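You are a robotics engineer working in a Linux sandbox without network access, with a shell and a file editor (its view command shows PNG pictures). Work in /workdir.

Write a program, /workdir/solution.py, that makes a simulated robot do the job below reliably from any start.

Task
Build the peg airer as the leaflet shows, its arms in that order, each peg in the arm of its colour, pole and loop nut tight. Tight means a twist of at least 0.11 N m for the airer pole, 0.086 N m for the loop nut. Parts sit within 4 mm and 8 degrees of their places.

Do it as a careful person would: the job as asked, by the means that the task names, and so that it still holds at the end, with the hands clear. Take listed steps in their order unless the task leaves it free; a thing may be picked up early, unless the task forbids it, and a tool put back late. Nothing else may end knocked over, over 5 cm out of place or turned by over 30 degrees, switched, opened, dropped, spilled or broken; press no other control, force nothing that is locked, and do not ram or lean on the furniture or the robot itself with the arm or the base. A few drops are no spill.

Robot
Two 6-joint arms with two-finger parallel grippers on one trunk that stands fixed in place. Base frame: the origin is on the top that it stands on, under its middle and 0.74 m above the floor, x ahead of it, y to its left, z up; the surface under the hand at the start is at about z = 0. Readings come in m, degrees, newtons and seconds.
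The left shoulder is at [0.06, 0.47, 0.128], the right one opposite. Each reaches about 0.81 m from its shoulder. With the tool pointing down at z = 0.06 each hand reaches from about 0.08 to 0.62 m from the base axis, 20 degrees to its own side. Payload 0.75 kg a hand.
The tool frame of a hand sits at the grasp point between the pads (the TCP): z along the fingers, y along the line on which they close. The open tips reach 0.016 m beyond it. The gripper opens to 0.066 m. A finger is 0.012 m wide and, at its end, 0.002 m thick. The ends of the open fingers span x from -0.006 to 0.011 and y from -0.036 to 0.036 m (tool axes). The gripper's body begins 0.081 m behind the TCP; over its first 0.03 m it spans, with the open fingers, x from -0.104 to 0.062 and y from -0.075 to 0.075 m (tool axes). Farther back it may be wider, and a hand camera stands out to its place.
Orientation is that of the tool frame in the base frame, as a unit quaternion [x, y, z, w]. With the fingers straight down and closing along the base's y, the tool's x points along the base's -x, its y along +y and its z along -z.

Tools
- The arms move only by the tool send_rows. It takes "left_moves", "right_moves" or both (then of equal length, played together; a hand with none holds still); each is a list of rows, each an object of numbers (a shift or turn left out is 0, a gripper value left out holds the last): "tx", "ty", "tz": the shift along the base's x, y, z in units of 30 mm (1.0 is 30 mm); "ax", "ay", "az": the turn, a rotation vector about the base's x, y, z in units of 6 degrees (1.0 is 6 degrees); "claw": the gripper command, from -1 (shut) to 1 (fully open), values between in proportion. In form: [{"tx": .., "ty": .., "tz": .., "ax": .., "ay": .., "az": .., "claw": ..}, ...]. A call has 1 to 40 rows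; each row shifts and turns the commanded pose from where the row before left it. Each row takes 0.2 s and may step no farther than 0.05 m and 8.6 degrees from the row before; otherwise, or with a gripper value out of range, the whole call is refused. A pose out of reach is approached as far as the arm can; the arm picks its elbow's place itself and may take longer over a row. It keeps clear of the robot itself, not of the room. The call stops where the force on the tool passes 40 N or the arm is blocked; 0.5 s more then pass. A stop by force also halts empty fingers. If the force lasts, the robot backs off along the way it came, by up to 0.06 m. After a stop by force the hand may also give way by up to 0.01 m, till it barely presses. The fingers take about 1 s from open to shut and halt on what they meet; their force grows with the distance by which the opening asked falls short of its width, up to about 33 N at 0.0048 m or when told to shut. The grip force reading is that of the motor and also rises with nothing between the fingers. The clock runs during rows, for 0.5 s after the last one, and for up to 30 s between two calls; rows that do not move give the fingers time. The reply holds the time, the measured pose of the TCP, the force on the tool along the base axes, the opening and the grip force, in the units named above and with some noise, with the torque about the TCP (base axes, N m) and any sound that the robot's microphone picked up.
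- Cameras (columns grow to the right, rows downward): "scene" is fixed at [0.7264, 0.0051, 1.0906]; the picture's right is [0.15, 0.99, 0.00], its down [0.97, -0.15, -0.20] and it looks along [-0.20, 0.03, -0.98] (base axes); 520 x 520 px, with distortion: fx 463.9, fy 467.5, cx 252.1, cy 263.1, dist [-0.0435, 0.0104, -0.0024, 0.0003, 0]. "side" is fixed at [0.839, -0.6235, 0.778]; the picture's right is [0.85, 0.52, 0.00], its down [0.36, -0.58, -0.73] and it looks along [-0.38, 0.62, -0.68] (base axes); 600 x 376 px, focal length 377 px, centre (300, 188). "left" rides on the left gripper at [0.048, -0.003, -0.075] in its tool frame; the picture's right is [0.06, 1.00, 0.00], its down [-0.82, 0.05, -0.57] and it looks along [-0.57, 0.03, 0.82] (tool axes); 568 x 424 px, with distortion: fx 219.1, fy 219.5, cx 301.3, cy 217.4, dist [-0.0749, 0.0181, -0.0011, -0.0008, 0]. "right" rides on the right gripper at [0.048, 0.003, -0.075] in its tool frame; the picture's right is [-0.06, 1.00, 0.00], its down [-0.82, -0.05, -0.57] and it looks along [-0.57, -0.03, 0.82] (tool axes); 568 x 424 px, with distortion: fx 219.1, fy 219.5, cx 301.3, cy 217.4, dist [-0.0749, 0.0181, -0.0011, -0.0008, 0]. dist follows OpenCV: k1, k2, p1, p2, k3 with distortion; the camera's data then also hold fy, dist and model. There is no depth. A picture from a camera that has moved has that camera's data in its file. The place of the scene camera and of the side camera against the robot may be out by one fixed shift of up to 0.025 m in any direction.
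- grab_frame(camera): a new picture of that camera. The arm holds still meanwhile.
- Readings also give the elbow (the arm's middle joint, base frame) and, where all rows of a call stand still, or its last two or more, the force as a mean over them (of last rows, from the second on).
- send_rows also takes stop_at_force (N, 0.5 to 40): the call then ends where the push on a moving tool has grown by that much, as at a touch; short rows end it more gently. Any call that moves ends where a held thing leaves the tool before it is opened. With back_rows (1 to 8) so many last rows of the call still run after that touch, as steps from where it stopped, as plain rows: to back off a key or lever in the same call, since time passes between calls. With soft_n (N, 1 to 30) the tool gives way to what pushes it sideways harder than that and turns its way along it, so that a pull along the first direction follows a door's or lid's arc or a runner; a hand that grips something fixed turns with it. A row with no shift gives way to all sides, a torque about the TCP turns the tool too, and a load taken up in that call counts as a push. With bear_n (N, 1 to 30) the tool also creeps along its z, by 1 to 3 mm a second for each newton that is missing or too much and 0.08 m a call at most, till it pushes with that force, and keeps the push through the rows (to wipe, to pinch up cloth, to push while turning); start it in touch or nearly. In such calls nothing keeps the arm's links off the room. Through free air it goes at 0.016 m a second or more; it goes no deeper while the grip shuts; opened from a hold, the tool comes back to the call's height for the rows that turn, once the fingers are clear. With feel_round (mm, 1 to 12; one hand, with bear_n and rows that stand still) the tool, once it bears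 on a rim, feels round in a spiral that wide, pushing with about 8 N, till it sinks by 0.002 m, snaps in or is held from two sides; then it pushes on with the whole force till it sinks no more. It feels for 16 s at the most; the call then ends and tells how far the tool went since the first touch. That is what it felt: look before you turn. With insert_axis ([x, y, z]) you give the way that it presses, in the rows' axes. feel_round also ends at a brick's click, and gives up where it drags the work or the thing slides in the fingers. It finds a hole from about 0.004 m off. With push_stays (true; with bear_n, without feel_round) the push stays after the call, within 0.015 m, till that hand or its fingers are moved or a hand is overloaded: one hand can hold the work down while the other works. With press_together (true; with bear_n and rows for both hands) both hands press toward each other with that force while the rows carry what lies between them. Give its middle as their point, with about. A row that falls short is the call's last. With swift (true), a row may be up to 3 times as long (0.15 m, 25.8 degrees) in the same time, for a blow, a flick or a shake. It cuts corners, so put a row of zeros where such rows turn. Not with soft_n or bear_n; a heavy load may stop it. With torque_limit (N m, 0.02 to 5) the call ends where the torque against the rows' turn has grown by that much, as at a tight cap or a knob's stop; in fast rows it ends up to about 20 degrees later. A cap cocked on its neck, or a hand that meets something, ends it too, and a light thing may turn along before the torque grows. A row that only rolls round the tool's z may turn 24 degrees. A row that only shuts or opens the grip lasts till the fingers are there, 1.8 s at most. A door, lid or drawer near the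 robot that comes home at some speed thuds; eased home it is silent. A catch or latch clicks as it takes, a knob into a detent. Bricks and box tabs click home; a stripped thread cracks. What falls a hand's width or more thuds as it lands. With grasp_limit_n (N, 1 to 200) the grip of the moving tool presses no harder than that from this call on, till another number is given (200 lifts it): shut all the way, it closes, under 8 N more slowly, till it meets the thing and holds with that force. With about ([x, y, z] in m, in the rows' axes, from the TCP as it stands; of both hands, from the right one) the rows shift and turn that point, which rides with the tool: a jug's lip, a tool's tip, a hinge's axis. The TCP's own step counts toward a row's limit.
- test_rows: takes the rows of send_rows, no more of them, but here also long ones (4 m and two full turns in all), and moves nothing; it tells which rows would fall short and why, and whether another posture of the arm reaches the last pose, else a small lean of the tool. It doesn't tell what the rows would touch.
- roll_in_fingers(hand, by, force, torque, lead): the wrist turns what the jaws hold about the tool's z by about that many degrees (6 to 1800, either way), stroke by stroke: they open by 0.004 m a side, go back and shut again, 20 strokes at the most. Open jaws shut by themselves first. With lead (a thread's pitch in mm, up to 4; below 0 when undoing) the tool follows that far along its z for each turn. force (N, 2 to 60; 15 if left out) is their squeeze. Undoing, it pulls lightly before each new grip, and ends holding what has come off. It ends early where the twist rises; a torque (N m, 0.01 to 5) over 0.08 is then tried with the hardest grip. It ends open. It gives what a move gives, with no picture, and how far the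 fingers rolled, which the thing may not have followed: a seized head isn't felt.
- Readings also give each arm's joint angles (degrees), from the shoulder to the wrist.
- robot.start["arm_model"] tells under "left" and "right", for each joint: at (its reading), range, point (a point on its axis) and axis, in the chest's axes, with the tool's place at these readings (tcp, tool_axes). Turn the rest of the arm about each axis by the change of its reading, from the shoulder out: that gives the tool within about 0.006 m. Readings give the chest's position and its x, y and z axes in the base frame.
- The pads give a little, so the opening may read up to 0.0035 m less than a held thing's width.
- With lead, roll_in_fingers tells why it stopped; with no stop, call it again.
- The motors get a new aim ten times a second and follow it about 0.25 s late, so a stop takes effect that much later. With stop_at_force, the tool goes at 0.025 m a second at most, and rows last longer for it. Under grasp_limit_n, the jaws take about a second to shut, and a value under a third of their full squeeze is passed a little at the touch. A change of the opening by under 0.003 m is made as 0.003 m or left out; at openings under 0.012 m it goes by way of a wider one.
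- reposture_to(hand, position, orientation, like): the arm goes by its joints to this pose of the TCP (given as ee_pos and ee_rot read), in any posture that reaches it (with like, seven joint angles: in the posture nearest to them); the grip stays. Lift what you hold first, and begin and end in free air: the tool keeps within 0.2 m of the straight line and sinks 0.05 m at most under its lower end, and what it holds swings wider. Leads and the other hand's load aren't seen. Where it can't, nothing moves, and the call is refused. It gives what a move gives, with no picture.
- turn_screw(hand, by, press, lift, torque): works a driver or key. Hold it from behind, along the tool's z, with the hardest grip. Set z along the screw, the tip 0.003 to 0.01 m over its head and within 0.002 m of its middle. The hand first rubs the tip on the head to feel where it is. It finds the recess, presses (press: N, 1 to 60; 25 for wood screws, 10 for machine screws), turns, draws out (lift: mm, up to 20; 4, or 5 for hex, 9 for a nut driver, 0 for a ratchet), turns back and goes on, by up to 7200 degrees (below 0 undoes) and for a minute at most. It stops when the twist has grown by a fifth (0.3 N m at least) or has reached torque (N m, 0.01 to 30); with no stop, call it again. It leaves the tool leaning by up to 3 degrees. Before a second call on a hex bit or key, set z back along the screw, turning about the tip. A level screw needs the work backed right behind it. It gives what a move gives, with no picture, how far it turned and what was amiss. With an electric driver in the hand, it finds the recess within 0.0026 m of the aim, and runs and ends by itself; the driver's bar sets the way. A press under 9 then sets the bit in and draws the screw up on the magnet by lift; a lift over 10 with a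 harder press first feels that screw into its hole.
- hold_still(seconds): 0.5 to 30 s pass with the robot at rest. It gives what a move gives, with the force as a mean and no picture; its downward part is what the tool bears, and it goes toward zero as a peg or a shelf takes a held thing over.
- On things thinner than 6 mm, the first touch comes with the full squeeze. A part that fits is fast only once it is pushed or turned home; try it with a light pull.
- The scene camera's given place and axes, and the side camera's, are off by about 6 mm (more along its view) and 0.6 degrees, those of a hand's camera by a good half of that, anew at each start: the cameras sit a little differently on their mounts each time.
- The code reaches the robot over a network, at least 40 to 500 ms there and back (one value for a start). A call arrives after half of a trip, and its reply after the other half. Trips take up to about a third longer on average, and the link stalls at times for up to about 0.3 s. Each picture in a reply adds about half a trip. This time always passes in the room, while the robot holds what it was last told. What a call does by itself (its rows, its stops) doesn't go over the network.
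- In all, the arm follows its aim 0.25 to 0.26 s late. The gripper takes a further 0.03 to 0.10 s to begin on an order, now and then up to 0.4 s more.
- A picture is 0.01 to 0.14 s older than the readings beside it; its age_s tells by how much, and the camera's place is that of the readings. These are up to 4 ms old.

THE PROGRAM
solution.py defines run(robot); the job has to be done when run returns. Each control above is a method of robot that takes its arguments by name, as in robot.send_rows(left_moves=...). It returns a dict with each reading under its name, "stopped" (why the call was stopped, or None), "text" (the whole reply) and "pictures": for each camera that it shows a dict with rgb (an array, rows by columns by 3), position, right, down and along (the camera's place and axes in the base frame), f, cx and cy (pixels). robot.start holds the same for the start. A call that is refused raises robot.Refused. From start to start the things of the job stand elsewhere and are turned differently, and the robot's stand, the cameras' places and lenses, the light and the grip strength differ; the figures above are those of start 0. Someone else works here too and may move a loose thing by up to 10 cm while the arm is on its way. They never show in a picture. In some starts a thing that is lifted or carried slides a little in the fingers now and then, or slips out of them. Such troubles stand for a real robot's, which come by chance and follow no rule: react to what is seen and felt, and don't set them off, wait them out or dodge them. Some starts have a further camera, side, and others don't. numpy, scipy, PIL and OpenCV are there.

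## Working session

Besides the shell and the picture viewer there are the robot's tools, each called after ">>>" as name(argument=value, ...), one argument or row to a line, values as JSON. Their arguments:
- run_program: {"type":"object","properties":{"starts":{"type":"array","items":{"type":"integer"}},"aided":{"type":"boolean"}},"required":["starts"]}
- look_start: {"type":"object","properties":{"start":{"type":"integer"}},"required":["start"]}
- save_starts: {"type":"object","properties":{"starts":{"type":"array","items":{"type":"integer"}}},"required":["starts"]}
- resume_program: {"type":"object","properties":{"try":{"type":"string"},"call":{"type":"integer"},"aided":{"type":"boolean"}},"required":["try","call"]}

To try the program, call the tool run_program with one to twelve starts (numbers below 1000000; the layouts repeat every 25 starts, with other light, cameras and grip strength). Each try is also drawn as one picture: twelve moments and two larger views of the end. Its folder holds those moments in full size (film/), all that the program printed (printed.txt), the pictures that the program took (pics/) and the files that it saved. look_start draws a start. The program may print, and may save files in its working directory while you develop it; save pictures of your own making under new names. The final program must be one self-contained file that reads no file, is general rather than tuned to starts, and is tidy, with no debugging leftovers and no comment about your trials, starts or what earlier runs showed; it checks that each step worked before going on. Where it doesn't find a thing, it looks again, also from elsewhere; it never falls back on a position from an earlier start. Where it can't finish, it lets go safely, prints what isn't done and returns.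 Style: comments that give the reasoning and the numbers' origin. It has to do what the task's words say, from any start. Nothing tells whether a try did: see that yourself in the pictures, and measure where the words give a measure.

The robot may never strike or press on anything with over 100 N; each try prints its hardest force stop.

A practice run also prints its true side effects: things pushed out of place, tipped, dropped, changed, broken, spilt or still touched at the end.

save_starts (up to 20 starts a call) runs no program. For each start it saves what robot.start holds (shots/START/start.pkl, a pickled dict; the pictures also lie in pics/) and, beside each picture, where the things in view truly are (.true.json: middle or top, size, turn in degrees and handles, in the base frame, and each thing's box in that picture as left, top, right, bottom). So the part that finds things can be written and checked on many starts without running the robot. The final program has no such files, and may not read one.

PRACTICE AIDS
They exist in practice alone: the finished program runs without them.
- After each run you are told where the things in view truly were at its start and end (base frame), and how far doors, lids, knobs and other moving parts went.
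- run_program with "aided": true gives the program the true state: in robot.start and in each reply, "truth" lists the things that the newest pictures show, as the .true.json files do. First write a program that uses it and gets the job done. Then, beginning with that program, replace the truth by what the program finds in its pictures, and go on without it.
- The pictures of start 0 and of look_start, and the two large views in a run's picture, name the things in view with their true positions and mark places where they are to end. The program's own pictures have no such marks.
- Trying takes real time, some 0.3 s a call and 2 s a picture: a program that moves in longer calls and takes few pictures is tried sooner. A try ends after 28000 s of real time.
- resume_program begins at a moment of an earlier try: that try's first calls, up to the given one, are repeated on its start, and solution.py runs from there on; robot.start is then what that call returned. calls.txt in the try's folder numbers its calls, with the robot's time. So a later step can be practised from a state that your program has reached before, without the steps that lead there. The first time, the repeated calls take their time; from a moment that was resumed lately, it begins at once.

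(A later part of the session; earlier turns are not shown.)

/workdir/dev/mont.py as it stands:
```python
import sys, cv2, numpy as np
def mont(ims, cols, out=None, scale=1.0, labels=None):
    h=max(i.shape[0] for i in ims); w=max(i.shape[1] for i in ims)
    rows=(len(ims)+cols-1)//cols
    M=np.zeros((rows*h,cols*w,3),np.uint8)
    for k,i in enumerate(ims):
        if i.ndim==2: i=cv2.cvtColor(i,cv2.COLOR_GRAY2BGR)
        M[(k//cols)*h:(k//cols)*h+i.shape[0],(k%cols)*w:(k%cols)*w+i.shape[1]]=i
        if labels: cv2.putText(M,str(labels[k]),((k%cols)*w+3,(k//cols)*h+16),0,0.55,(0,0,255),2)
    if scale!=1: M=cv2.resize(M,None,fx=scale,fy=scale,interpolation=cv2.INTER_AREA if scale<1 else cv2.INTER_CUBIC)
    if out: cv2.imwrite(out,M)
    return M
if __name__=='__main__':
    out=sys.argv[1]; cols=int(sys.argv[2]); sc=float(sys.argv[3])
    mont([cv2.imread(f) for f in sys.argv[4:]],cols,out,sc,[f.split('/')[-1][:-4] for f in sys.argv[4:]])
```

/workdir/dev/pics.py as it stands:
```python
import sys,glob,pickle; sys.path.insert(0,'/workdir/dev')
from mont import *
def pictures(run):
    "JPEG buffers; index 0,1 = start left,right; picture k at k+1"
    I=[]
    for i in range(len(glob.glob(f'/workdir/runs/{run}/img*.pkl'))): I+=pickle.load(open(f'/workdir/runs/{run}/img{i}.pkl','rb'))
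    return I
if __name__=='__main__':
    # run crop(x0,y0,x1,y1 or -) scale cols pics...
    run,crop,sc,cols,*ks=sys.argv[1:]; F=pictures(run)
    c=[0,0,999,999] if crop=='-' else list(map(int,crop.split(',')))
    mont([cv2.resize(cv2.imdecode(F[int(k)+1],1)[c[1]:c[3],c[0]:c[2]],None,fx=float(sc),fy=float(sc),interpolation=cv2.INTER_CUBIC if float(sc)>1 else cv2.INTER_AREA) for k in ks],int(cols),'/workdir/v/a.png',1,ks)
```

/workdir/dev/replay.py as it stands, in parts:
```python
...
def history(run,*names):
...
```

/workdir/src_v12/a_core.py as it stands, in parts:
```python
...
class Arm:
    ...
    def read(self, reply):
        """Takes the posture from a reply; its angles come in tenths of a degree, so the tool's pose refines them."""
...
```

>>> run_program(
  starts=[612,613,614,615,616,617,618,619,620,621,622,623],
  aided=true,
)

```text
start 612: the program ran to its end; ended at 1647 s after 913 calls; force stops 0; side effects: none; picture: runs/051_start612/film.png
truly, at the start (base frame, m): airer foot middle [0.475, 0.002, 0.016], turned 98.0 degrees; airer hub middle [0.498, 0.26, 0.023], turned 90.0 degrees; red airer arm middle [0.582, -0.32, 0.022], turned 82.0 degrees; red swivel peg middle [0.63, 0.185, 0.038], turned 67.0 degrees; yellow airer arm middle [0.448, -0.301, 0.022], turned 82.0 degrees; yellow swivel peg middle [0.579, 0.472, 0.038], turned -60.0 degrees; green airer arm middle [0.537, -0.314, 0.022], turned 82.0 degrees; green swivel peg middle [0.445, 0.17, 0.038], turned 105.0 degrees; blue airer arm middle [0.404, -0.294, 0.022], turned 82.0 degrees; blue swivel peg middle [0.415, 0.479, 0.038], turned 98.0 degrees; pink airer arm middle [0.493, -0.307, 0.022], turned 82.0 degrees; pink swivel peg middle [0.581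, 0.173, 0.038], turned -150.0 degrees; clamp disc middle [0.58, 0.26, 0.01], turned 90.0 degrees; airer pole middle [0.495, 0.39, 0.08], turned 90.0 degrees; loop nut middle [0.58, 0.38, 0.029], turned 90.0 degrees; airer leaflet middle [0.176, 0.02, 0.133], turned 89.0 degrees
truly, at the end (base frame, m): airer foot middle [0.392, 0.054, 0.016], turned 98.0 degrees; airer hub middle [0.392, 0.054, 0.129], turned -75.0 degrees; red airer arm middle [0.476, 0.023, 0.132], turned -20.0 degrees; red swivel peg middle [0.533, 0.002, 0.122], turned 92.0 degrees; yellow airer arm middle [0.448, 0.124, 0.132], turned 52.0 degrees; yellow swivel peg middle [0.485, 0.172, 0.122], turned -115.0 degrees; green airer arm middle [0.343, 0.13, 0.132], turned 122.0 degrees; green swivel peg middle [0.311, 0.181, 0.123], turned -167.0 degrees; blue airer arm middle [0.304, 0.032, 0.132], turned -166.0 degrees; blue swivel peg middle [0.246, 0.017, 0.122], turned 39.0 degrees; pink airer arm middle [0.387, -0.036, 0.132], turned -93.0 degrees; pink swivel peg middle [0.384, -0.096, 0.122], turned -87.0 degrees; clamp disc middle [0.392, 0.053, 0.154], turned 137.0 degrees; airer pole middle [0.392, 0.054, 0.096], turned -50.0 degrees; loop nut middle [0.392, 0.054, 0.185], turned -56.0 degrees; airer parts tray middle [0.506, 0.319, 0.037], turned 90.0 degrees
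The white pole is screwed down with 0.28 N m.
The white nut is screwed down with 0.29 N m.
[]

start 613: the program ran to its end; ended at 2530 s after 1127 calls; force stops 0; side effects: airer peg1 on the floor; picture: runs/051_start613/film.png
truly, at the start (base frame, m): airer foot middle [0.472, 0.005, 0.016], turned 115.0 degrees; airer hub middle [0.516, 0.253, 0.023], turned 84.0 degrees; red airer arm middle [0.566, -0.306, 0.022], turned 93.0 degrees; red swivel peg middle [0.661, 0.386, 0.017], turned -42.0 degrees; yellow airer arm middle [0.431, -0.312, 0.022], turned 93.0 degrees; yellow swivel peg middle [0.675, 0.277, 0.038], turned 22.0 degrees; green airer arm middle [0.521, -0.308, 0.022], turned 93.0 degrees; green swivel peg middle [0.325, 0.438, 0.038], turned 157.0 degrees; blue airer arm middle [0.386, -0.314, 0.022], turned 93.0 degrees; blue swivel peg middle [0.484, 0.434, 0.017], turned 16.0 degrees; pink airer arm middle [0.476, -0.31, 0.022], turned 93.0 degrees; pink swivel peg middle [0.377, 0.21, 0.038], turned -43.0 degrees; clamp disc middle [0.597, 0.244, 0.01], turned 84.0 degrees; airer pole middle [0.527, 0.383, 0.08], turned 84.0 degrees; loop nut middle [0.611, 0.363, 0.029], turned 84.0 degrees; airer leaflet middle [0.181, 0.029, 0.133], turned 91.0 degrees
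truly, at the end (base frame, m): airer foot middle [0.392, 0.059, 0.016], turned 117.0 degrees; airer hub middle [0.392, 0.058, 0.129], turned 173.0 degrees; red airer arm middle [0.48, 0.075, 0.132], turned 11.0 degrees; red swivel peg middle [0.538, 0.086, 0.125], turned 29.0 degrees; yellow airer arm middle [0.404, 0.148, 0.132], turned 82.0 degrees; yellow swivel peg middle [0.704, 0.203, -0.731], turned 129.0 degrees; green airer arm middle [0.311, 0.098, 0.132], turned 154.0 degrees; green swivel peg middle [0.325, 0.438, 0.038], turned 157.0 degrees; blue airer arm middle [0.329, -0.006, 0.132], turned -134.0 degrees; blue swivel peg middle [0.499, 0.428, 0.017], turned 15.0 degrees; pink airer arm middle [0.433, -0.021, 0.132], turned -62.0 degrees; pink swivel peg middle [0.455, 0.403, 0.048], turned -64.0 degrees; clamp disc middle [0.391, 0.058, 0.154], turned 95.0 degrees; airer pole middle [0.392, 0.059, 0.096], turned 51.0 degrees; loop nut middle [0.392, 0.059, 0.185], turned -27.0 degrees; airer arm tray middle [0.488, -0.313, 0.012], turned 93.0 degrees
The white pole is screwed down with 0.28 N m.
The white nut is screwed down with 0.31 N m.
Stopped, because the yellow peg is nowhere to be seen.
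Not done: the red peg is not fast.
Not done: the yellow peg is not fitted.
Not done: the green peg is not fitted.
Not done: the blue peg is not fitted.
Not done: the pink peg is not fitted.
['TROUBLE the left hand is held up', 'TROUBLE the red peg has swung in the fingers', 'TROUBLE the yellow peg is nowhere to be seen', 'TROUBLE the yellow peg is nowhere to be seen']

start 614: the program ran to its end; ended at 1713 s after 979 calls; force stops 0; side effects: none; picture: runs/051_start614/film.png
truly, at the start (base frame, m): airer foot middle [0.484, 0.069, 0.016], turned 95.0 degrees; airer hub middle [0.498, 0.31, 0.023], turned 90.0 degrees; red airer arm middle [0.574, -0.27, 0.022], turned 90.0 degrees; red swivel peg middle [0.329, 0.414, 0.038], turned -119.0 degrees; yellow airer arm middle [0.439, -0.271, 0.022], turned 90.0 degrees; yellow swivel peg middle [0.678, 0.187, 0.009], turned 128.0 degrees; green airer arm middle [0.529, -0.27, 0.022], turned 90.0 degrees; green swivel peg middle [0.318, 0.495, 0.038], turned -62.0 degrees; blue airer arm middle [0.394, -0.271, 0.022], turned 90.0 degrees; blue swivel peg middle [0.686, 0.32, 0.038], turned 151.0 degrees; pink airer arm middle [0.484, -0.271, 0.022], turned 90.0 degrees; pink swivel peg middle [0.478, 0.222, 0.038], turned -7.0 degrees; clamp disc middle [0.58, 0.31, 0.01], turned 90.0 degrees; airer pole middle [0.495, 0.44, 0.08], turned 90.0 degrees; loop nut middle [0.58, 0.43, 0.029], turned 90.0 degrees; airer leaflet middle [0.201, 0.087, 0.133], turned 85.0 degrees
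truly, at the end (base frame, m): airer foot middle [0.411, 0.069, 0.016], turned 96.0 degrees; airer hub middle [0.411, 0.069, 0.129], turned 135.0 degrees; red airer arm middle [0.492, 0.029, 0.132], turned -26.0 degrees; red swivel peg middle [0.546, 0.003, 0.122], turned 106.0 degrees; yellow airer arm middle [0.475, 0.132, 0.132], turned 45.0 degrees; yellow swivel peg middle [0.518, 0.174, 0.122], turned 130.0 degrees; green airer arm middle [0.371, 0.15, 0.132], turned 117.0 degrees; green swivel peg middle [0.344, 0.204, 0.122], turned -135.0 degrees; blue airer arm middle [0.323, 0.054, 0.132], turned -170.0 degrees; blue swivel peg middle [0.263, 0.044, 0.122], turned 17.0 degrees; pink airer arm middle [0.397, -0.02, 0.132], turned -99.0 degrees; pink swivel peg middle [0.388, -0.08, 0.122], turned 30.0 degrees; clamp disc middle [0.411, 0.068, 0.154], turned 145.0 degrees; airer pole middle [0.411, 0.069, 0.096], turned 86.0 degrees; loop nut middle [0.411, 0.069, 0.185], turned -64.0 degrees; airer parts tray middle [0.509, 0.37, 0.037], turned 90.0 degrees
The white pole is screwed down with 0.29 N m.
The white nut is screwed down with 0.28 N m.
['TROUBLE the fingers missed the yellow peg', 'TROUBLE the fingers missed the yellow peg', 'TROUBLE the fingers missed the yellow peg', 'TROUBLE the fingers missed the yellow peg']

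start 615: the program ran to its end; ended at 1628 s after 975 calls; force stops 0; side effects: none; picture: runs/051_start615/film.png
truly, at the start (base frame, m): airer foot middle [0.477, -0.049, 0.016], turned 67.0 degrees; airer hub middle [0.53, 0.203, 0.023], turned 95.0 degrees; red airer arm middle [0.582, -0.37, 0.022], turned 100.0 degrees; red swivel peg middle [0.49, 0.444, 0.038], turned -127.0 degrees; yellow airer arm middle [0.449, -0.394, 0.022], turned 100.0 degrees; yellow swivel peg middle [0.356, 0.198, 0.038], turned -171.0 degrees; green airer arm middle [0.538, -0.378, 0.022], turned 100.0 degrees; green swivel peg middle [0.683, 0.345, 0.038], turned -45.0 degrees; blue airer arm middle [0.405, -0.402, 0.022], turned 100.0 degrees; blue swivel peg middle [0.333, 0.346, 0.038], turned -136.0 degrees; pink airer arm middle [0.494, -0.386, 0.022], turned 100.0 degrees; pink swivel peg middle [0.326, 0.403, 0.038], turned 9.0 degrees; clamp disc middle [0.611, 0.21, 0.01], turned 95.0 degrees; airer pole middle [0.515, 0.332, 0.08], turned 95.0 degrees; loop nut middle [0.601, 0.33, 0.029], turned 95.0 degrees; airer leaflet middle [0.193, -0.031, 0.133], turned 90.0 degrees
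truly, at the end (base frame, m): airer foot middle [0.404, 0.059, 0.016], turned 69.0 degrees; airer hub middle [0.403, 0.059, 0.129], turned 135.0 degrees; red airer arm middle [0.483, 0.018, 0.132], turned -27.0 degrees; red swivel peg middle [0.537, -0.01, 0.123], turned -70.0 degrees; yellow airer arm middle [0.468, 0.122, 0.132], turned 44.0 degrees; yellow swivel peg middle [0.511, 0.164, 0.122], turned 165.0 degrees; green airer arm middle [0.363, 0.139, 0.132], turned 117.0 degrees; green swivel peg middle [0.336, 0.193, 0.122], turned -126.0 degrees; blue airer arm middle [0.314, 0.046, 0.132], turned -172.0 degrees; blue swivel peg middle [0.255, 0.037, 0.122], turned 171.0 degrees; pink airer arm middle [0.389, -0.03, 0.132], turned -99.0 degrees; pink swivel peg middle [0.379, -0.09, 0.122], turned -91.0 degrees; clamp disc middle [0.404, 0.059, 0.154], turned 171.0 degrees; airer pole middle [0.404, 0.059, 0.096], turned 150.0 degrees; loop nut middle [0.404, 0.059, 0.185], turned 36.0 degrees; airer arm tray middle [0.506, -0.387, 0.012], turned 100.0 degrees
The white pole is screwed down with 0.27 N m.
The white nut is screwed down with 0.30 N m.
[]

start 616: the program ran to its end; ended at 1619 s after 990 calls; force stops 0; side effects: none; picture: runs/051_start616/film.png
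truly, at the start (base frame, m): airer foot middle [0.492, 0.029, 0.016], turned 120.0 degrees; airer hub middle [0.498, 0.26, 0.023], turned 90.0 degrees; red airer arm middle [0.576, -0.33, 0.022], turned 77.0 degrees; red swivel peg middle [0.364, 0.233, 0.038], turned -15.0 degrees; yellow airer arm middle [0.444, -0.3, 0.022], turned 77.0 degrees; yellow swivel peg middle [0.328, 0.456, 0.038], turned 47.0 degrees; green airer arm middle [0.532, -0.32, 0.022], turned 77.0 degrees; green swivel peg middle [0.654, 0.39, 0.016], turned 61.0 degrees; blue airer arm middle [0.4, -0.291, 0.022], turned 77.0 degrees; blue swivel peg middle [0.354, 0.298, 0.038], turned 57.0 degrees; pink airer arm middle [0.488, -0.31, 0.022], turned 77.0 degrees; pink swivel peg middle [0.597, 0.464, 0.038], turned 151.0 degrees; clamp disc middle [0.58, 0.26, 0.01], turned 90.0 degrees; airer pole middle [0.495, 0.39, 0.08], turned 90.0 degrees; loop nut middle [0.58, 0.38, 0.029], turned 90.0 degrees; airer leaflet middle [0.18, 0.029, 0.133], turned 92.0 degrees
truly, at the end (base frame, m): airer foot middle [0.39, 0.056, 0.016], turned 117.0 degrees; airer hub middle [0.39, 0.056, 0.129], turned 138.0 degrees; red airer arm middle [0.473, 0.02, 0.132], turned -24.0 degrees; red swivel peg middle [0.527, -0.004, 0.123], turned -4.0 degrees; yellow airer arm middle [0.45, 0.123, 0.132], turned 48.0 degrees; yellow swivel peg middle [0.491, 0.167, 0.122], turned -13.0 degrees; green airer arm middle [0.345, 0.134, 0.132], turned 120.0 degrees; green swivel peg middle [0.314, 0.186, 0.122], turned -40.0 degrees; blue airer arm middle [0.302, 0.037, 0.132], turned -168.0 degrees; blue swivel peg middle [0.243, 0.023, 0.123], turned -63.0 degrees; pink airer arm middle [0.381, -0.034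, 0.132], turned -96.0 degrees; pink swivel peg middle [0.375, -0.093, 0.122], turned 27.0 degrees; clamp disc middle [0.39, 0.057, 0.154], turned 15.0 degrees; airer pole middle [0.39, 0.056, 0.096], turned 104.0 degrees; loop nut middle [0.39, 0.056, 0.185], turned -143.0 degrees; airer parts tray middle [0.51, 0.32, 0.037], turned 90.0 degrees
The white pole is screwed down with 0.30 N m.
The white nut is screwed down with 0.27 N m.
['TROUBLE the yellow arm left the fingers']

start 617: the program ran to its end; ended at 1858 s after 1039 calls; force stops 0; side effects: none; picture: runs/051_start617/film.png
truly, at the start (base frame, m): airer foot middle [0.463, 0.016, 0.016], turned 93.0 degrees; airer hub middle [0.519, 0.302, 0.023], turned 90.0 degrees; red airer arm middle [0.57, -0.291, 0.022], turned 82.0 degrees; red swivel peg middle [0.662, 0.412, 0.017], turned 115.0 degrees; yellow airer arm middle [0.437, -0.272, 0.022], turned 82.0 degrees; yellow swivel peg middle [0.349, 0.218, 0.038], turned -176.0 degrees; green airer arm middle [0.526, -0.284, 0.022], turned 82.0 degrees; green swivel peg middle [0.663, 0.365, 0.017], turned 120.0 degrees; blue airer arm middle [0.392, -0.265, 0.022], turned 82.0 degrees; blue swivel peg middle [0.415, 0.499, 0.038], turned -16.0 degrees; pink airer arm middle [0.481, -0.278, 0.022], turned 82.0 degrees; pink swivel peg middle [0.42, 0.234, 0.038], turned -25.0 degrees; clamp disc middle [0.602, 0.302, 0.01], turned 90.0 degrees; airer pole middle [0.517, 0.432, 0.08], turned 90.0 degrees; loop nut middle [0.602, 0.422, 0.029], turned 90.0 degrees; airer leaflet middle [0.182, 0.09, 0.133], turned 97.0 degrees
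truly, at the end (base frame, m): airer foot middle [0.412, 0.074, 0.016], turned 80.0 degrees; airer hub middle [0.412, 0.074, 0.129], turned -167.0 degrees; red airer arm middle [0.479, 0.015, 0.132], turned -41.0 degrees; red swivel peg middle [0.524, -0.024, 0.122], turned 59.0 degrees; yellow airer arm middle [0.489, 0.121, 0.132], turned 31.0 degrees; yellow swivel peg middle [0.54, 0.152, 0.122], turned 168.0 degrees; green airer arm middle [0.393, 0.162, 0.132], turned 102.0 degrees; green swivel peg middle [0.38, 0.221, 0.122], turned 15.0 degrees; blue airer arm middle [0.322, 0.083, 0.132], turned 174.0 degrees; blue swivel peg middle [0.261, 0.089, 0.123], turned -141.0 degrees; pink airer arm middle [0.376, -0.009, 0.132], turned -113.0 degrees; pink swivel peg middle [0.352, -0.064, 0.122], turned -18.0 degrees; clamp disc middle [0.412, 0.074, 0.154], turned 102.0 degrees; airer pole middle [0.412, 0.074, 0.096], turned 39.0 degrees; loop nut middle [0.412, 0.074, 0.185], turned 30.0 degrees; airer parts tray middle [0.517, 0.33, 0.037], turned 95.0 degrees
The white pole is screwed down with 0.29 N m.
The white nut is screwed down with 0.31 N m.
['TROUBLE the left hand is held up', 'TROUBLE the red peg has swung in the fingers', 'TROUBLE the airer is not where it was']

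start 618: the program ran to its end; ended at 1662 s after 927 calls; force stops 0; side effects: none; picture: runs/051_start618/film.png
truly, at the start (base frame, m): airer foot middle [0.445, 0.028, 0.016], turned 104.0 degrees; airer hub middle [0.512, 0.248, 0.023], turned 94.0 degrees; red airer arm middle [0.583, -0.302, 0.022], turned 103.0 degrees; red swivel peg middle [0.327, 0.371, 0.038], turned -64.0 degrees; yellow airer arm middle [0.451, -0.332, 0.022], turned 103.0 degrees; yellow swivel peg middle [0.372, 0.238, 0.038], turned -116.0 degrees; green airer arm middle [0.539, -0.312, 0.022], turned 103.0 degrees; green swivel peg middle [0.658, 0.401, 0.038], turned 170.0 degrees; blue airer arm middle [0.407, -0.343, 0.022], turned 103.0 degrees; blue swivel peg middle [0.537, 0.482, 0.038], turned -116.0 degrees; pink airer arm middle [0.495, -0.322, 0.022], turned 103.0 degrees; pink swivel peg middle [0.628, 0.447, 0.038], turned 51.0 degrees; clamp disc middle [0.594, 0.254, 0.01], turned 94.0 degrees; airer pole middle [0.5, 0.378, 0.08], turned 94.0 degrees; loop nut middle [0.586, 0.374, 0.029], turned 94.0 degrees; airer leaflet middle [0.161, -0.027, 0.133], turned 91.0 degrees
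truly, at the end (base frame, m): airer foot middle [0.369, 0.035, 0.016], turned 103.0 degrees; airer hub middle [0.369, 0.035, 0.129], turned 78.0 degrees; red airer arm middle [0.457, 0.017, 0.132], turned -11.0 degrees; red swivel peg middle [0.516, 0.006, 0.122], turned 175.0 degrees; yellow airer arm middle [0.413, 0.113, 0.132], turned 61.0 degrees; yellow swivel peg middle [0.443, 0.166, 0.122], turned -177.0 degrees; green airer arm middle [0.308, 0.101, 0.132], turned 133.0 degrees; green swivel peg middle [0.267, 0.145, 0.122], turned 171.0 degrees; blue airer arm middle [0.287, -0.002, 0.132], turned -156.0 degrees; blue swivel peg middle [0.232, -0.027, 0.122], turned 126.0 degrees; pink airer arm middle [0.379, -0.054, 0.132], turned -84.0 degrees; pink swivel peg middle [0.385, -0.114, 0.122], turned -57.0 degrees; clamp disc middle [0.37, 0.034, 0.154], turned -39.0 degrees; airer pole middle [0.369, 0.035, 0.096], turned -32.0 degrees; loop nut middle [0.369, 0.035, 0.185], turned -138.0 degrees; airer arm tray middle [0.508, -0.323, 0.012], turned 103.0 degrees
The white pole is screwed down with 0.32 N m.
The white nut is screwed down with 0.28 N m.
[]

start 619: the program ran to its end; ended at 2907 s after 1271 calls; force stops 1, the hardest at 40 N; side effects: airer peg1 on the floor; picture: runs/051_start619/film.png
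truly, at the start (base frame, m): airer foot middle [0.462, 0.025, 0.016], turned 111.0 degrees; airer hub middle [0.498, 0.31, 0.023], turned 90.0 degrees; red airer arm middle [0.577, -0.218, 0.022], turned 91.0 degrees; red swivel peg middle [0.483, 0.198, 0.038], turned 33.0 degrees; yellow airer arm middle [0.442, -0.219, 0.022], turned 91.0 degrees; yellow swivel peg middle [0.658, 0.301, 0.038], turned -16.0 degrees; green airer arm middle [0.532, -0.218, 0.022], turned 91.0 degrees; green swivel peg middle [0.558, 0.507, 0.038], turned 31.0 degrees; blue airer arm middle [0.397, -0.22, 0.022], turned 91.0 degrees; blue swivel peg middle [0.671, 0.24, 0.038], turned -104.0 degrees; pink airer arm middle [0.487, -0.219, 0.022], turned 91.0 degrees; pink swivel peg middle [0.339, 0.422, 0.038], turned 88.0 degrees; clamp disc middle [0.58, 0.31, 0.01], turned 90.0 degrees; airer pole middle [0.495, 0.44, 0.08], turned 90.0 degrees; loop nut middle [0.58, 0.43, 0.029], turned 90.0 degrees; airer leaflet middle [0.226, 0.059, 0.133], turned 86.0 degrees
truly, at the end (base frame, m): airer foot middle [0.44, 0.112, 0.016], turned 109.0 degrees; airer hub middle [0.439, 0.112, 0.129], turned 136.0 degrees; red airer arm middle [0.521, 0.073, 0.132], turned -25.0 degrees; red swivel peg middle [0.575, 0.047, 0.133], turned -151.0 degrees; yellow airer arm middle [0.501, 0.177, 0.132], turned 46.0 degrees; yellow swivel peg middle [0.705, 0.269, -0.73], turned -61.0 degrees; green airer arm middle [0.396, 0.191, 0.132], turned 118.0 degrees; green swivel peg middle [0.558, 0.507, 0.038], turned 31.0 degrees; blue airer arm middle [0.351, 0.095, 0.132], turned -169.0 degrees; blue swivel peg middle [0.671, 0.24, 0.038], turned -104.0 degrees; pink airer arm middle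 [0.427, 0.023, 0.132], turned -98.0 degrees; pink swivel peg middle [0.339, 0.422, 0.038], turned 88.0 degrees; clamp disc middle [0.44, 0.112, 0.154], turned 9.0 degrees; airer pole middle [0.44, 0.112, 0.096], turned 88.0 degrees; loop nut middle [0.44, 0.112, 0.185], turned -27.0 degrees; airer parts tray middle [0.52, 0.375, 0.037], turned 89.0 degrees
The white pole is screwed down with 0.29 N m.
The white nut is screwed down with 0.27 N m.
Stopped, because the yellow peg is nowhere to be seen.
Not done: the red peg is not fast.
Not done: the yellow peg is not fitted.
Not done: the green peg is not fitted.
Not done: the blue peg is not fitted.
Not done: the pink peg is not fitted.
['TROUBLE the red peg has swung in the fingers', 'TROUBLE the red peg has swung in the fingers', 'TROUBLE the left arm was stopped', 'TROUBLE the red arm left the fingers']

start 620: the program ran to its end; ended at 1984 s after 1092 calls; force stops 0; side effects: none; picture: runs/051_start620/film.png
truly, at the start (base frame, m): airer foot middle [0.477, -0.079, 0.016], turned 72.0 degrees; airer hub middle [0.498, 0.21, 0.023], turned 90.0 degrees; red airer arm middle [0.582, -0.335, 0.022], turned 85.0 degrees; red swivel peg middle [0.537, 0.119, 0.038], turned 164.0 degrees; yellow airer arm middle [0.448, -0.324, 0.022], turned 85.0 degrees; yellow swivel peg middle [0.617, 0.256, 0.013], turned -174.0 degrees; green airer arm middle [0.537, -0.331, 0.022], turned 85.0 degrees; green swivel peg middle [0.348, 0.345, 0.038], turned 155.0 degrees; blue airer arm middle [0.403, -0.32, 0.022], turned 85.0 degrees; blue swivel peg middle [0.371, 0.41, 0.038], turned 90.0 degrees; pink airer arm middle [0.493, -0.328, 0.022], turned 85.0 degrees; pink swivel peg middle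 [0.635, 0.413, 0.038], turned -67.0 degrees; clamp disc middle [0.58, 0.21, 0.01], turned 90.0 degrees; airer pole middle [0.495, 0.34, 0.08], turned 90.0 degrees; loop nut middle [0.58, 0.33, 0.029], turned 90.0 degrees; airer leaflet middle [0.187, -0.062, 0.133], turned 90.0 degrees
truly, at the end (base frame, m): airer foot middle [0.402, 0.065, 0.016], turned 70.0 degrees; airer hub middle [0.402, 0.065, 0.129], turned 137.0 degrees; red airer arm middle [0.483, 0.027, 0.132], turned -25.0 degrees; red swivel peg middle [0.538, 0.001, 0.122], turned 41.0 degrees; yellow airer arm middle [0.464, 0.13, 0.132], turned 46.0 degrees; yellow swivel peg middle [0.505, 0.174, 0.122], turned -11.0 degrees; green airer arm middle [0.359, 0.144, 0.132], turned 119.0 degrees; green swivel peg middle [0.33, 0.196, 0.122], turned 82.0 degrees; blue airer arm middle [0.314, 0.048, 0.132], turned -169.0 degrees; blue swivel peg middle [0.255, 0.037, 0.122], turned 5.0 degrees; pink airer arm middle [0.391, -0.024, 0.132], turned -97.0 degrees; pink swivel peg middle [0.384, -0.084, 0.123], turned -34.0 degrees; clamp disc middle [0.402, 0.066, 0.154], turned 111.0 degrees; airer pole middle [0.402, 0.065, 0.096], turned 1.0 degrees; loop nut middle [0.402, 0.065, 0.185], turned -138.0 degrees; airer arm tray middle [0.504, -0.332, 0.012], turned 85.0 degrees
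The white pole is screwed down with 0.28 N m.
The white nut is screwed down with 0.28 N m.
['TROUBLE the slate foot left the fingers', 'TROUBLE the fingers missed the pink peg']

start 621: the program ran to its end; ended at 2005 s after 1095 calls; force stops 0; side effects: none; picture: runs/051_start621/film.png
truly, at the start (base frame, m): airer foot middle [0.415, -0.037, 0.016], turned 78.0 degrees; airer hub middle [0.459, 0.214, 0.023], turned 89.0 degrees; red airer arm middle [0.526, -0.356, 0.022], turned 84.0 degrees; red swivel peg middle [0.321, 0.334, 0.038], turned -78.0 degrees; yellow airer arm middle [0.392, -0.343, 0.022], turned 84.0 degrees; yellow swivel peg middle [0.446, 0.125, 0.038], turned 16.0 degrees; green airer arm middle [0.482, -0.352, 0.022], turned 84.0 degrees; green swivel peg middle [0.304, 0.101, 0.038], turned 82.0 degrees; blue airer arm middle [0.347, -0.338, 0.022], turned 84.0 degrees; blue swivel peg middle [0.304, 0.39, 0.038], turned 159.0 degrees; pink airer arm middle [0.437, -0.347, 0.022], turned 84.0 degrees; pink swivel peg middle [0.573, 0.282, 0.013], turned -48.0 degrees; clamp disc middle [0.541, 0.213, 0.01], turned 89.0 degrees; airer pole middle [0.459, 0.344, 0.08], turned 89.0 degrees; loop nut middle [0.544, 0.333, 0.029], turned 89.0 degrees; airer leaflet middle [0.167, -0.007, 0.133], turned 91.0 degrees
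truly, at the end (base frame, m): airer foot middle [0.379, 0.045, 0.016], turned 92.0 degrees; airer hub middle [0.379, 0.045, 0.129], turned -75.0 degrees; red airer arm middle [0.464, 0.014, 0.132], turned -20.0 degrees; red swivel peg middle [0.52, -0.007, 0.122], turned -170.0 degrees; yellow airer arm middle [0.435, 0.115, 0.132], turned 51.0 degrees; yellow swivel peg middle [0.473, 0.162, 0.122], turned 57.0 degrees; green airer arm middle [0.33, 0.12, 0.132], turned 123.0 degrees; green swivel peg middle [0.298, 0.17, 0.122], turned -95.0 degrees; blue airer arm middle [0.292, 0.022, 0.132], turned -165.0 degrees; blue swivel peg middle [0.234, 0.007, 0.122], turned 17.0 degrees; pink airer arm middle [0.375, -0.045, 0.132], turned -93.0 degrees; pink swivel peg middle [0.373, -0.105, 0.122], turned 57.0 degrees; clamp disc middle [0.379, 0.044, 0.154], turned -159.0 degrees; airer pole middle [0.379, 0.045, 0.096], turned 142.0 degrees; loop nut middle [0.379, 0.045, 0.185], turned 30.0 degrees; airer arm tray middle [0.448, -0.352, 0.012], turned 84.0 degrees
The white pole is screwed down with 0.27 N m.
The white nut is screwed down with 0.30 N m.
[]

start 622: the program ran to its end; ended at 1766 s after 965 calls; force stops 0; side effects: none; picture: runs/051_start622/film.png
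truly, at the start (base frame, m): airer foot middle [0.488, -0.021, 0.016], turned 67.0 degrees; airer hub middle [0.51, 0.249, 0.023], turned 84.0 degrees; red airer arm middle [0.575, -0.352, 0.022], turned 82.0 degrees; red swivel peg middle [0.373, 0.237, 0.038], turned -74.0 degrees; yellow airer arm middle [0.441, -0.333, 0.022], turned 82.0 degrees; yellow swivel peg middle [0.377, 0.341, 0.038], turned -44.0 degrees; green airer arm middle [0.53, -0.346, 0.022], turned 82.0 degrees; green swivel peg middle [0.343, 0.174, 0.038], turned 52.0 degrees; blue airer arm middle [0.396, -0.327, 0.022], turned 82.0 degrees; blue swivel peg middle [0.558, 0.437, 0.038], turned 120.0 degrees; pink airer arm middle [0.485, -0.34, 0.022], turned 82.0 degrees; pink swivel peg middle [0.593, 0.172, 0.016], turned -36.0 degrees; clamp disc middle [0.592, 0.241, 0.01], turned 84.0 degrees; airer pole middle [0.52, 0.379, 0.08], turned 84.0 degrees; loop nut middle [0.604, 0.36, 0.029], turned 84.0 degrees; airer leaflet middle [0.177, 0.03, 0.133], turned 95.0 degrees
truly, at the end (base frame, m): airer foot middle [0.39, 0.054, 0.016], turned 69.0 degrees; airer hub middle [0.39, 0.053, 0.129], turned 139.0 degrees; red airer arm middle [0.473, 0.018, 0.132], turned -23.0 degrees; red swivel peg middle [0.528, -0.005, 0.122], turned -73.0 degrees; yellow airer arm middle [0.45, 0.121, 0.132], turned 48.0 degrees; yellow swivel peg middle [0.49, 0.166, 0.122], turned -67.0 degrees; green airer arm middle [0.345, 0.131, 0.132], turned 120.0 degrees; green swivel peg middle [0.315, 0.183, 0.122], turned -15.0 degrees; blue airer arm middle [0.302, 0.034, 0.132], turned -168.0 degrees; blue swivel peg middle [0.243, 0.022, 0.122], turned -24.0 degrees; pink airer arm middle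 [0.382, -0.036, 0.132], turned -94.0 degrees; pink swivel peg middle [0.378, -0.096, 0.122], turned 44.0 degrees; clamp disc middle [0.389, 0.054, 0.154], turned -106.0 degrees; airer pole middle [0.39, 0.054, 0.096], turned 63.0 degrees; loop nut middle [0.39, 0.054, 0.185], turned -148.0 degrees; airer arm tray middle [0.497, -0.345, 0.012], turned 82.0 degrees
The white pole is screwed down with 0.32 N m.
The white nut is screwed down with 0.33 N m.
[]

start 623: the program ran to its end; ended at 1904 s after 1128 calls; force stops 0; side effects: none; picture: runs/051_start623/film.png
truly, at the start (base frame, m): airer foot middle [0.464, -0.042, 0.016], turned 73.0 degrees; airer hub middle [0.485, 0.253, 0.023], turned 92.0 degrees; red airer arm middle [0.589, -0.304, 0.022], turned 84.0 degrees; red swivel peg middle [0.629, 0.152, 0.038], turned 157.0 degrees; yellow airer arm middle [0.455, -0.29, 0.022], turned 84.0 degrees; yellow swivel peg middle [0.319, 0.192, 0.038], turned -110.0 degrees; green airer arm middle [0.544, -0.3, 0.022], turned 84.0 degrees; green swivel peg middle [0.669, 0.224, 0.038], turned -38.0 degrees; blue airer arm middle [0.41, -0.286, 0.022], turned 84.0 degrees; blue swivel peg middle [0.339, 0.444, 0.038], turned -91.0 degrees; pink airer arm middle [0.5, -0.295, 0.022], turned 84.0 degrees; pink swivel peg middle [0.434, 0.446, 0.017], turned -78.0 degrees; clamp disc middle [0.567, 0.257, 0.01], turned 92.0 degrees; airer pole middle [0.477, 0.383, 0.08], turned 92.0 degrees; loop nut middle [0.562, 0.377, 0.029], turned 92.0 degrees; airer leaflet middle [0.172, 0.035, 0.133], turned 86.0 degrees
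truly, at the end (base frame, m): airer foot middle [0.383, 0.051, 0.016], turned 74.0 degrees; airer hub middle [0.383, 0.051, 0.129], turned -77.0 degrees; red airer arm middle [0.465, 0.015, 0.132], turned -23.0 degrees; red swivel peg middle [0.52, -0.008, 0.123], turned 166.0 degrees; yellow airer arm middle [0.442, 0.118, 0.132], turned 48.0 degrees; yellow swivel peg middle [0.483, 0.163, 0.122], turned -46.0 degrees; green airer arm middle [0.337, 0.128, 0.132], turned 120.0 degrees; green swivel peg middle [0.307, 0.18, 0.122], turned -72.0 degrees; blue airer arm middle [0.295, 0.031, 0.132], turned -167.0 degrees; blue swivel peg middle [0.236, 0.018, 0.122], turned 160.0 degrees; pink airer arm middle [0.373, -0.038, 0.132], turned -96.0 degrees; pink swivel peg middle [0.367, -0.098, 0.122], turned -52.0 degrees; clamp disc middle [0.382, 0.051, 0.154], turned 143.0 degrees; airer pole middle [0.383, 0.051, 0.096], turned 98.0 degrees; loop nut middle [0.383, 0.051, 0.185], turned 29.0 degrees; airer parts tray middle [0.493, 0.311, 0.037], turned 93.0 degrees
The white pole is screwed down with 0.30 N m.
The white nut is screwed down with 0.29 N m.
[]
```

```bash
cd /workdir; cat > /tmp/t53.py <<'E'
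exec(open('/workdir/dev/replay.py').read())
for r in ('051_start613','051_start619'):
    print(r); history(r,'yellow swivel','parts tray')
E
python3 /tmp/t53.py; for s in 613 619; do grep -n "TROUBLE\|SEARCH\|STOP\|SOUND\|mount" runs/051_start$s/log.txt | cut -c1-170 | head -40; done
```

```text
051_start613
p None 1 c 6 yellow swivel peg [0.675, 0.277, 0.038] 22.0 0
p None 8 c 20 airer parts tray [0.534, 0.311, 0.037] 84.0 0
p 27 28 c 84 airer parts tray [0.537, 0.31, 0.037] 84.0 0
p 88 89 c 711 yellow swivel peg [0.681, 0.275, 0.038] 22.0 0
p 88 92 c 727 airer parts tray [0.542, 0.305, 0.037] 83.0 0
p 92 93 c 737 yellow swivel peg [0.704, 0.203, -0.731] 129.0 82
p 92 93 c 737 airer parts tray [0.547, 0.304, 0.037] 83.0 0
051_start619
p None 1 c 6 yellow swivel peg [0.658, 0.301, 0.038] -16.0 0
p None 1 c 6 airer parts tray [0.51, 0.37, 0.037] 90.0 0
p 27 28 c 92 airer parts tray [0.513, 0.371, 0.037] 90.0 0
p 28 29 c 96 airer parts tray [0.516, 0.371, 0.037] 89.0 0
p 32 33 c 119 airer parts tray [0.518, 0.373, 0.037] 89.0 0
p 35 36 c 138 yellow swivel peg [0.705, 0.269, -0.73] -61.0 83
27:218 c106 p30 mount white pole
59:347 c188 p37 mount white hub
76:410 c237 p43 mount red arm
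98:490 c280 p49 mount yellow arm
120:560 c321 p55 mount green arm
144:639 c368 p61 mount blue arm
169:769 c461 p67 mount pink arm
189:815 c493 p72 mount slate disc
212:879 c537 p78 mount white nut
285:1124 c697 p86 mount red peg
299:1163 c718 p90 TROUBLE the left hand is held up
300:1166 c720 p90 mount red peg
303:1169 c722 p91 TROUBLE the red peg has swung in the fingers
307:1199 c733 p92 SOUND thud, thud
308:1201 c734 p92 mount red peg
331:1259 c774 p97 mount yellow peg
334:1264 c776 p98 SEARCH yellow peg
335:1454 c831 p122 TROUBLE the yellow peg is nowhere to be seen
336:1454 c831 p122 mount yellow peg
339:1472 c834 p123 SEARCH yellow peg
340:1668 c890 p147 TROUBLE the yellow peg is nowhere to be seen
341:1668 c890 p147 mount yellow peg
344:1686 c893 p148 SEARCH yellow peg
345:1880 c948 p172 TROUBLE the yellow peg is nowhere to be seen
346:1880 c948 p172 mount yellow peg
349:1898 c951 p173 SEARCH yellow peg
350:2089 c1006 p197 TROUBLE the yellow peg is nowhere to be seen
351:2089 c1006 p197 mount yellow peg
354:2108 c1009 p198 SEARCH yellow peg
355:2306 c1065 p222 TROUBLE the yellow peg is nowhere to be seen
356:2306 c1065 p222 mount yellow peg
359:2325 c1068 p223 SEARCH yellow peg
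360:2515 c1123 p247 TROUBLE the yellow peg is nowhere to be seen
18:190 c92 p28 TROUBLE the red peg has swung in the fingers
21:207 c96 p29 TROUBLE the red peg has swung in the fingers
35:284 c121 p33 STOP stopped in row 7 (left hand): the force on the tool passed its limit at 40 N (the readings are from after the stop); the commanded pose is now the me
36:286 c123 p33 TROUBLE the left arm was stopped
44:369 c135 p35 SOUND thud, thud
66:458 c193 p42 mount white pole
100:587 c277 p50 mount white hub
117:647 c319 p56 mount red arm
128:718 c352 p59 STOP stopped in row 6 (right hand): the held thing left the tool; the commanded pose is now the measured one 
129:721 c355 p59 TROUBLE the red arm left the fingers
130:721 c355 p59 mount red arm
131:721 c355 p59 SEARCH red arm | err [-0.1, -2.0, -0.4] tilt 9/8
156:837 c410 p69 mount yellow arm
178:915 c460 p75 mount green arm
193:968 c494 p79 TROUBLE the green arm did not go in
194:971 c496 p79 mount green arm
195:971 c496 p79 TROUBLE the green arm cannot be placed as it is held
199:1002 c506 p80 mount green arm
229:1116 c572 p88 mount blue arm
243:1171 c609 p92 TROUBLE the blue arm has swung in the fingers
244:1175 c611 p92 mount blue arm
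245:1175 c611 p92 TROUBLE the blue arm cannot be placed as it is held
249:1206 c621 p93 mount blue arm
280:1300 c676 p101 mount pink arm
299:1350 c707 p106 mount slate disc
322:1412 c743 p112 mount white nut
325:1421 c745 p113 SEARCH white nut | err [-0.1, 0.6, -0.8] tilt 0/0
404:1696 c899 p124 mount red peg
423:1752 c932 p129 mount yellow peg
424:1752 c932 p129 SEARCH yellow peg
425:1935 c987 p153 TROUBLE the yellow peg is nowhere to be seen
426:1935 c987 p153 mount yellow peg
427:1935 c987 p153 SEARCH yellow peg
428:2127 c1043 p177 TROUBLE the yellow peg is nowhere to be seen
429:2127 c1043 p177 mount yellow peg
430:2127 c1043 p177 SEARCH yellow peg
431:2318 c1099 p201 TROUBLE the yellow peg is nowhere to be seen
432:2318 c1099 p201 mount yellow peg
433:2318 c1099 p201 SEARCH yellow peg
434:2510 c1155 p225 TROUBLE the yellow peg is nowhere to be seen
```

```bash
cd /workdir; sed -n '3,26p;285,312p' runs/051_start613/log.txt | cut -c1-180; echo; sed -n '3,50p' runs/051_start619/log.txt | cut -c1-180
```

```text
106 c52 p24 survey wrong []
106 c52 p24 spot [393. 59. 0.]
106 c52 p24 near pink peg 138.39 True
106 c52 p24 via pink peg [438.8 406.8 9.5] 1.0 8.29 16 0.03 0 False
143 c54 p25 refit pink peg 0.74  89 [-0.26 -0.22 0.09 0.04 0.05 0.02] | err [0.2, -0.2, 0.4] tilt 0/0
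149 c58 p25 settle 2 [-0.27 0.8 -0.84]
150 c59 p25 grip pink peg 24.4
158 c63 p26 refit pink peg 0.74  75 [ 0.39 0.16 -0.27 0.53 -0.96 -0.14] | err [-0.3, 0.0, 0.6] tilt 1/0
158 c63 p26 refit pink peg 0.81  74 [ 0.07 0.1 -0.09 0.17 -0.32 -0.04] | err [-0.3, 0.0, 0.6] tilt 1/0
158 c63 p26 refit grey parts tray 0.63  142 [ 2.3 -0.2 0. -0. -0. 0.1] | err [2.3, -0.5, 0.1] tilt 0/0
163 c66 p27 refit pink peg 0.7  52 [ 0.41 0.24 -0.41 -0.07 -0.57 0.02] | err [0.2, 0.1, 1.1] tilt 1/1
163 c66 p27 refit grey parts tray 0.5  250 [ 2.6 0.7 0.1 -0.1 -0. -0.5] | err [1.5, -0.5, 0.2] tilt 0/0
165 c67 p27 settle 0 [0.91 0.1 0.86]
179 c82 p27 seat 15 [3.1, -0.1, -0.3, -0.7, -1.0, -7.9, -10.7, -10.6] [[0.7, -0.6, -10.6, 0.0]] floor -9.5
180 c84 p28 refit pink peg 0.76  57 [ 0.2 -0.1 -0.3 1.1 1. -0.3] | err [-1.0, -1.2, 0.7] tilt 4/3
180 c84 p28 refit pink peg 0.76 [35, 21, 20, 8, 14, 22, -7, -13, -6] 58 [ 0.13 0.14 -0.13 0.4 0.31 -0.12] | err [-1.0, -1.2, 0.7] tilt 4/3
180 c84 p28 height [-1.5 -2.3 4.1] True
187 c87 p28 drag [-77.9 54.4 0. ]
187 c87 p28 plan right 2.67 24 282
194 c89 p29 refit slate foot 0.92  55 [ 0.3 0.67 -0.48 -0.04 0. -0. ] | err [0.5, 0.8, -0.5] tilt 0/0
201 c94 p29 settle 3 [-0.45 0.46 -0.79]
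202 c95 p29 grip slate foot 7.3
218 c106 p30 refit slate foot 0.92  54 [-0.11 0.63 0. 0. 0. 0. ] | err [0.0, 0.4, 0.0] tilt 0/0
218 c106 p30 drag [ 2.4 -0.7 0. ]
1124 c697 p86 mount red peg
1124 c697 p86 direct red peg 9.33 72 (0.008, False) 0 False
1131 c699 p87 refit red peg 0.78  86 [ 2.7 -3.1 -0. -0.1 0.3 0.1] | err [0.1, -1.1, -0.6] tilt 89/90
1131 c699 p87 direct red peg 9.58 72 (0.008, False) 0 False
1134 c701 p88 refit red peg 0.88  173 [ 0.1 -0.4 -1.1 -0.1 0.1 0.2] | err [0.1, -1.4, -1.8] tilt 89/90
1142 c706 p88 settle 3 [0.89 0.46 0.15]
1143 c707 p88 grip red peg 25.1
1152 c711 p89 refit red peg 0.37  55 [ 0.6 0.2 0.8 -0. -1.6 0. ] | err [-3.2, -4.3, 0.5] tilt 1/6
1152 c711 p89 refit red peg 0.33 [8, 8, 3, -2, 3, -2, -2, -4, 3] 58 [-0.1 0.1 0.16 0.01 -0.97 -0.02] | err [-3.2, -4.3, 0.5] tilt 1/6
1152 c711 p89 refit red arm 0.0 [-1, -2, -2, -2, -2] 0 [-0. -0. 0. 0. 0. -0.] | err [0.4, -0.9, -0.1] tilt 0/0
1156 c714 p90 refit red peg 0.16  46 [-0.81 0.02 -0.76 -0.01 0.06 0.03] | err [-6.0, -20.4, -6.4] tilt 1/39
1156 c714 p90 refit red arm 0.02 [-8, -15, -15, -15, -13] 42 [-0.18 0.12 -0.18 -0. -0.01 -0.06] | err [-4.6, -21.9, 0.9] tilt 0/0
1156 c714 p90 votes 10 17.27 10.96
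1156 c714 p90 refit airer 0.45 [13, 13] 144 [-3.8 1.6 0. 0. 0. 13.6] | err [-4.2, 0.0, -0.1] tilt 0/0
1163 c718 p90 TROUBLE the left hand is held up
1166 c720 p90 mount red peg
1169 c722 p91 refit red peg 0.18  63 [-2. 0.2 -1.4 -0. 0.8 0.1] | err [4.5, -22.4, -8.8] tilt 0/42
1169 c722 p91 refit red peg 0.5 [-2, -16, -20, -19, 3, -7, -13, -15, -5, -4, 4, 8] 63 [-0.8 0.2 -0.8 0. 48.4 0.2] | err [-4.8, -0.6, 2.5] tilt 48/42
1169 c722 p91 TROUBLE the red peg has swung in the fingers
1190 c727 p92 refit red peg 0.48  51 [-0.04 -0.01 -0.04 -0.08 -0.18 -0.13] | err [4.2, -2.3, 2.6] tilt 85/80
1190 c727 p92 refit red peg 0.48 [16, -12, -1, 3, 7, 13, 5, -12, -6] 51 [ 0.05 -0.02 -0.06 -0.06 -0.2 -0.11] | err [4.2, -2.3, 2.6] tilt 85/80
1195 c730 p92 seat 2 [-983.6] [[0.5, 0.5, -983.6, 0.0]] floor -984.05
1199 c733 p92 SOUND thud, thud
1201 c734 p92 mount red peg
1201 c734 p92 direct red peg 6.03 48 (0.008, False) 1 False
1208 c737 p93 refit red peg 0.91  90 [ 2.4 -1.5 -0. 1.2 -0.4 -6.5] | err [-0.5, -0.1, -0.4] tilt 83/83
1223 c748 p93 settle 9 [-1.7 0.2 2.2]
1224 c749 p93 grip red peg 24.4

108 c52 p24 survey wrong []
108 c52 p24 spot [450. 113. 0.]
108 c52 p24 near red peg 80.24 True
108 c52 p24 via red peg [415.4 455.8 9.5] 1.0 8.9 16 0.03 0 False
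144 c54 p25 refit red peg 0.75  88 [ 0.27 -0.1 -0.07 0.02 -0.01 -0.01] | err [0.3, -0.5, 0.1] tilt 0/0
150 c58 p25 settle 2 [ 0.1 -0.7 -1.4]
152 c59 p25 grip red peg 24.5
159 c63 p26 refit red peg 0.84  75 [-1. 0.3 -1.1 -0.3 -1.2 0.1] | err [-0.4, 0.2, 0.9] tilt 2/1
159 c63 p26 refit grey parts tray 0.54  94 [ 3. -0.4 0. -0. -0. -0.7] | err [1.2, -1.1, 0.1] tilt 0/0
163 c66 p27 refit red peg 0.61  54 [-0.8 0.4 -1.3 0. 0.2 0. ] | err [-0.4, 0.2, 0.9] tilt 1/1
163 c66 p27 refit grey parts tray 0.53  190 [ 3.2 1. 0.1 -0. -0. -0.9] | err [1.1, 0.0, 0.2] tilt 0/0
165 c67 p27 settle 0 [-0.05 -0.52 -0.88]
189 c90 p27 seat 23 [4.1, 1.0, 1.0, 0.8, 0.8, 0.9, -0.7, -0.6, -1.0, -1.2, -7.3, -7.5] [[-0.6, 0.1, -7.5, 0.0]] floor -9.5
190 c92 p28 refit red peg 0.41  61 [-1.8 0.5 -1.6 -0.1 -1.3 0. ] | err [-8.7, -0.4, -0.1] tilt 1/18
190 c92 p28 refit red peg 0.89 [18, 17, 24, 13, 8, 1, -8, -13, -15] 61 [ 0.8 -0.1 -0.1 -0. -35.7 -0. ] | err [6.9, 2.5, 5.7] tilt 36/18
190 c92 p28 TROUBLE the red peg has swung in the fingers
207 c96 p29 refit red peg 0.64  40 [-0.14 -0.13 0.3 -0.01 0.61 -0. ] | err [2.5, -9.6, -0.8] tilt 1/21
207 c96 p29 refit red peg 0.82 [22, -6, 0, 13, 14, 28, 37, 26, 2] 40 [-0.2 0. 0.6 0.3 21.1 0.1] | err [0.2, 0.4, 0.7] tilt 22/21
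207 c96 p29 TROUBLE the red peg has swung in the fingers
217 c98 p30 refit red peg 0.8  64 [-0.14 0.09 -0.04 -0.11 0.46 0. ] | err [0.2, -0.0, 0.8] tilt 0/1
217 c98 p30 refit red peg 0.8 [41, 13, 9, 11, 14, 18, 1, -8, -17] 64 [-0.05 0.01 0.05 -0.13 0.11 0. ] | err [0.2, -0.0, 0.8] tilt 0/1
217 c98 p30 refit grey parts tray 0.39  90 [ 3.1 0.9 0. 0. -0. 0.3] | err [-2.2, 0.5, 0.2] tilt 0/0
222 c101 p31 refit red peg 0.8  30 [-0.03 0.04 -0.12 0.03 0.11 -0. ] | err [-0.5, -0.3, 0.2] tilt 0/1
222 c101 p31 refit grey parts tray 0.49  134 [ 3.9 1.8 -0. 0. -0. -0.1] | err [-0.9, 0.7, 0.2] tilt 0/0
224 c102 p31 settle 0 [ 0.4 -0.15 -0.34]
231 c110 p31 seat 8 [2.1, -1.2, -8.9, -9.0] [[-0.3, 0.1, -9.0, 0.0]] floor -9.5
232 c112 p32 refit red peg 0.72  27 [-0.08 0.06 0.31 -0.03 0.24 -0. ] | err [-0.1, 0.1, -0.0] tilt 2/2
232 c112 p32 refit red peg 0.82 [17, 24, 20, 23, 13, 18, 11, 1, -5] 27 [ -1.5 -0. 0.1 0.1 -46.3 0.1] | err [-0.1, 0.1, -0.0] tilt 2/2
232 c112 p32 height [-1.6 0.7 5.3] True
238 c115 p32 near red peg 163.4 True
238 c115 p32 via red peg [260.9 433. 7. ] 0.09 21.31 64 0.01 0 True
280 c119 p33 refit red peg 0.52  41 [2.3 2.2 0.7 0. 0. 0. ] | err [0.2, 1.3, 0.4] tilt 0/0
284 c121 p33 STOP stopped in row 7 (left hand): the force on the tool passed its limit at 40 N (the readings are from after the stop); the commanded pose is now the measured one 
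286 c123 p33 TROUBLE the left arm was stopped
291 c126 p33 near red peg 165.19 True
291 c126 p33 via red peg [422.6 458.6 9.6] 1.0 11.72 0 0.03 0 False
330 c129 p34 refit red peg 0.88  52 [ 2.8 -3.1 -0. -0. 0. -0. ] | err [0.0, -0.7, 0.4] tilt 0/0
330 c129 p34 via red peg [422.6 458.6 9.6] 1.0 12.63 0 0.03 0 True
362 c131 p35 refit red peg 0.94  104 [ 0.11 0.22 0.04 -0.01 -0. -0. ] | err [0.1, -0.5, 0.5] tilt 0/0
366 c133 p35 settle 0 [ 0.2 -0.7 2. ]
368 c134 p35 grip red peg 24.5
369 c135 p35 SOUND thud, thud
379 c138 p36 refit red peg 0.86  60 [ 0.64 0.37 0.18 -0.37 -0.67 0.01] | err [-1.4, 0.9, -0.1] tilt 0/1
379 c138 p36 refit grey parts tray 0.53  63 [ 1.9 1.1 0. -0. 0. 0.6] | err [-2.2, 0.8, 0.2] tilt 0/0
383 c141 p37 refit red peg 0.81  31 [ 0.79 0.36 -0.19 -0.09 0.19 0.02] | err [-1.5, 0.1, 0.7] tilt 1/1
383 c141 p37 refit grey parts tray 0.73  99 [ 2.3 2.5 0. -0. 0. 0.2] | err [-2.3, 1.6, 0.2] tilt 0/0
385 c142 p37 settle 0 [-0.02 0.46 -0.53]
394 c151 p37 seat 9 [2.5, -0.8, -9.2, -12.8, -12.9] [[-0.3, -0.1, -12.9, 0.0]] floor -9.5
```

```bash
cd /workdir; python3 dev/pics.py 051_start613 - 1 3 87 88 89 91 92 93; cp v/a.png v/b.png; python3 dev/pics.py 051_start619 - 1 3 26 27 28 33 35 36
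```

```text
(no output)
```

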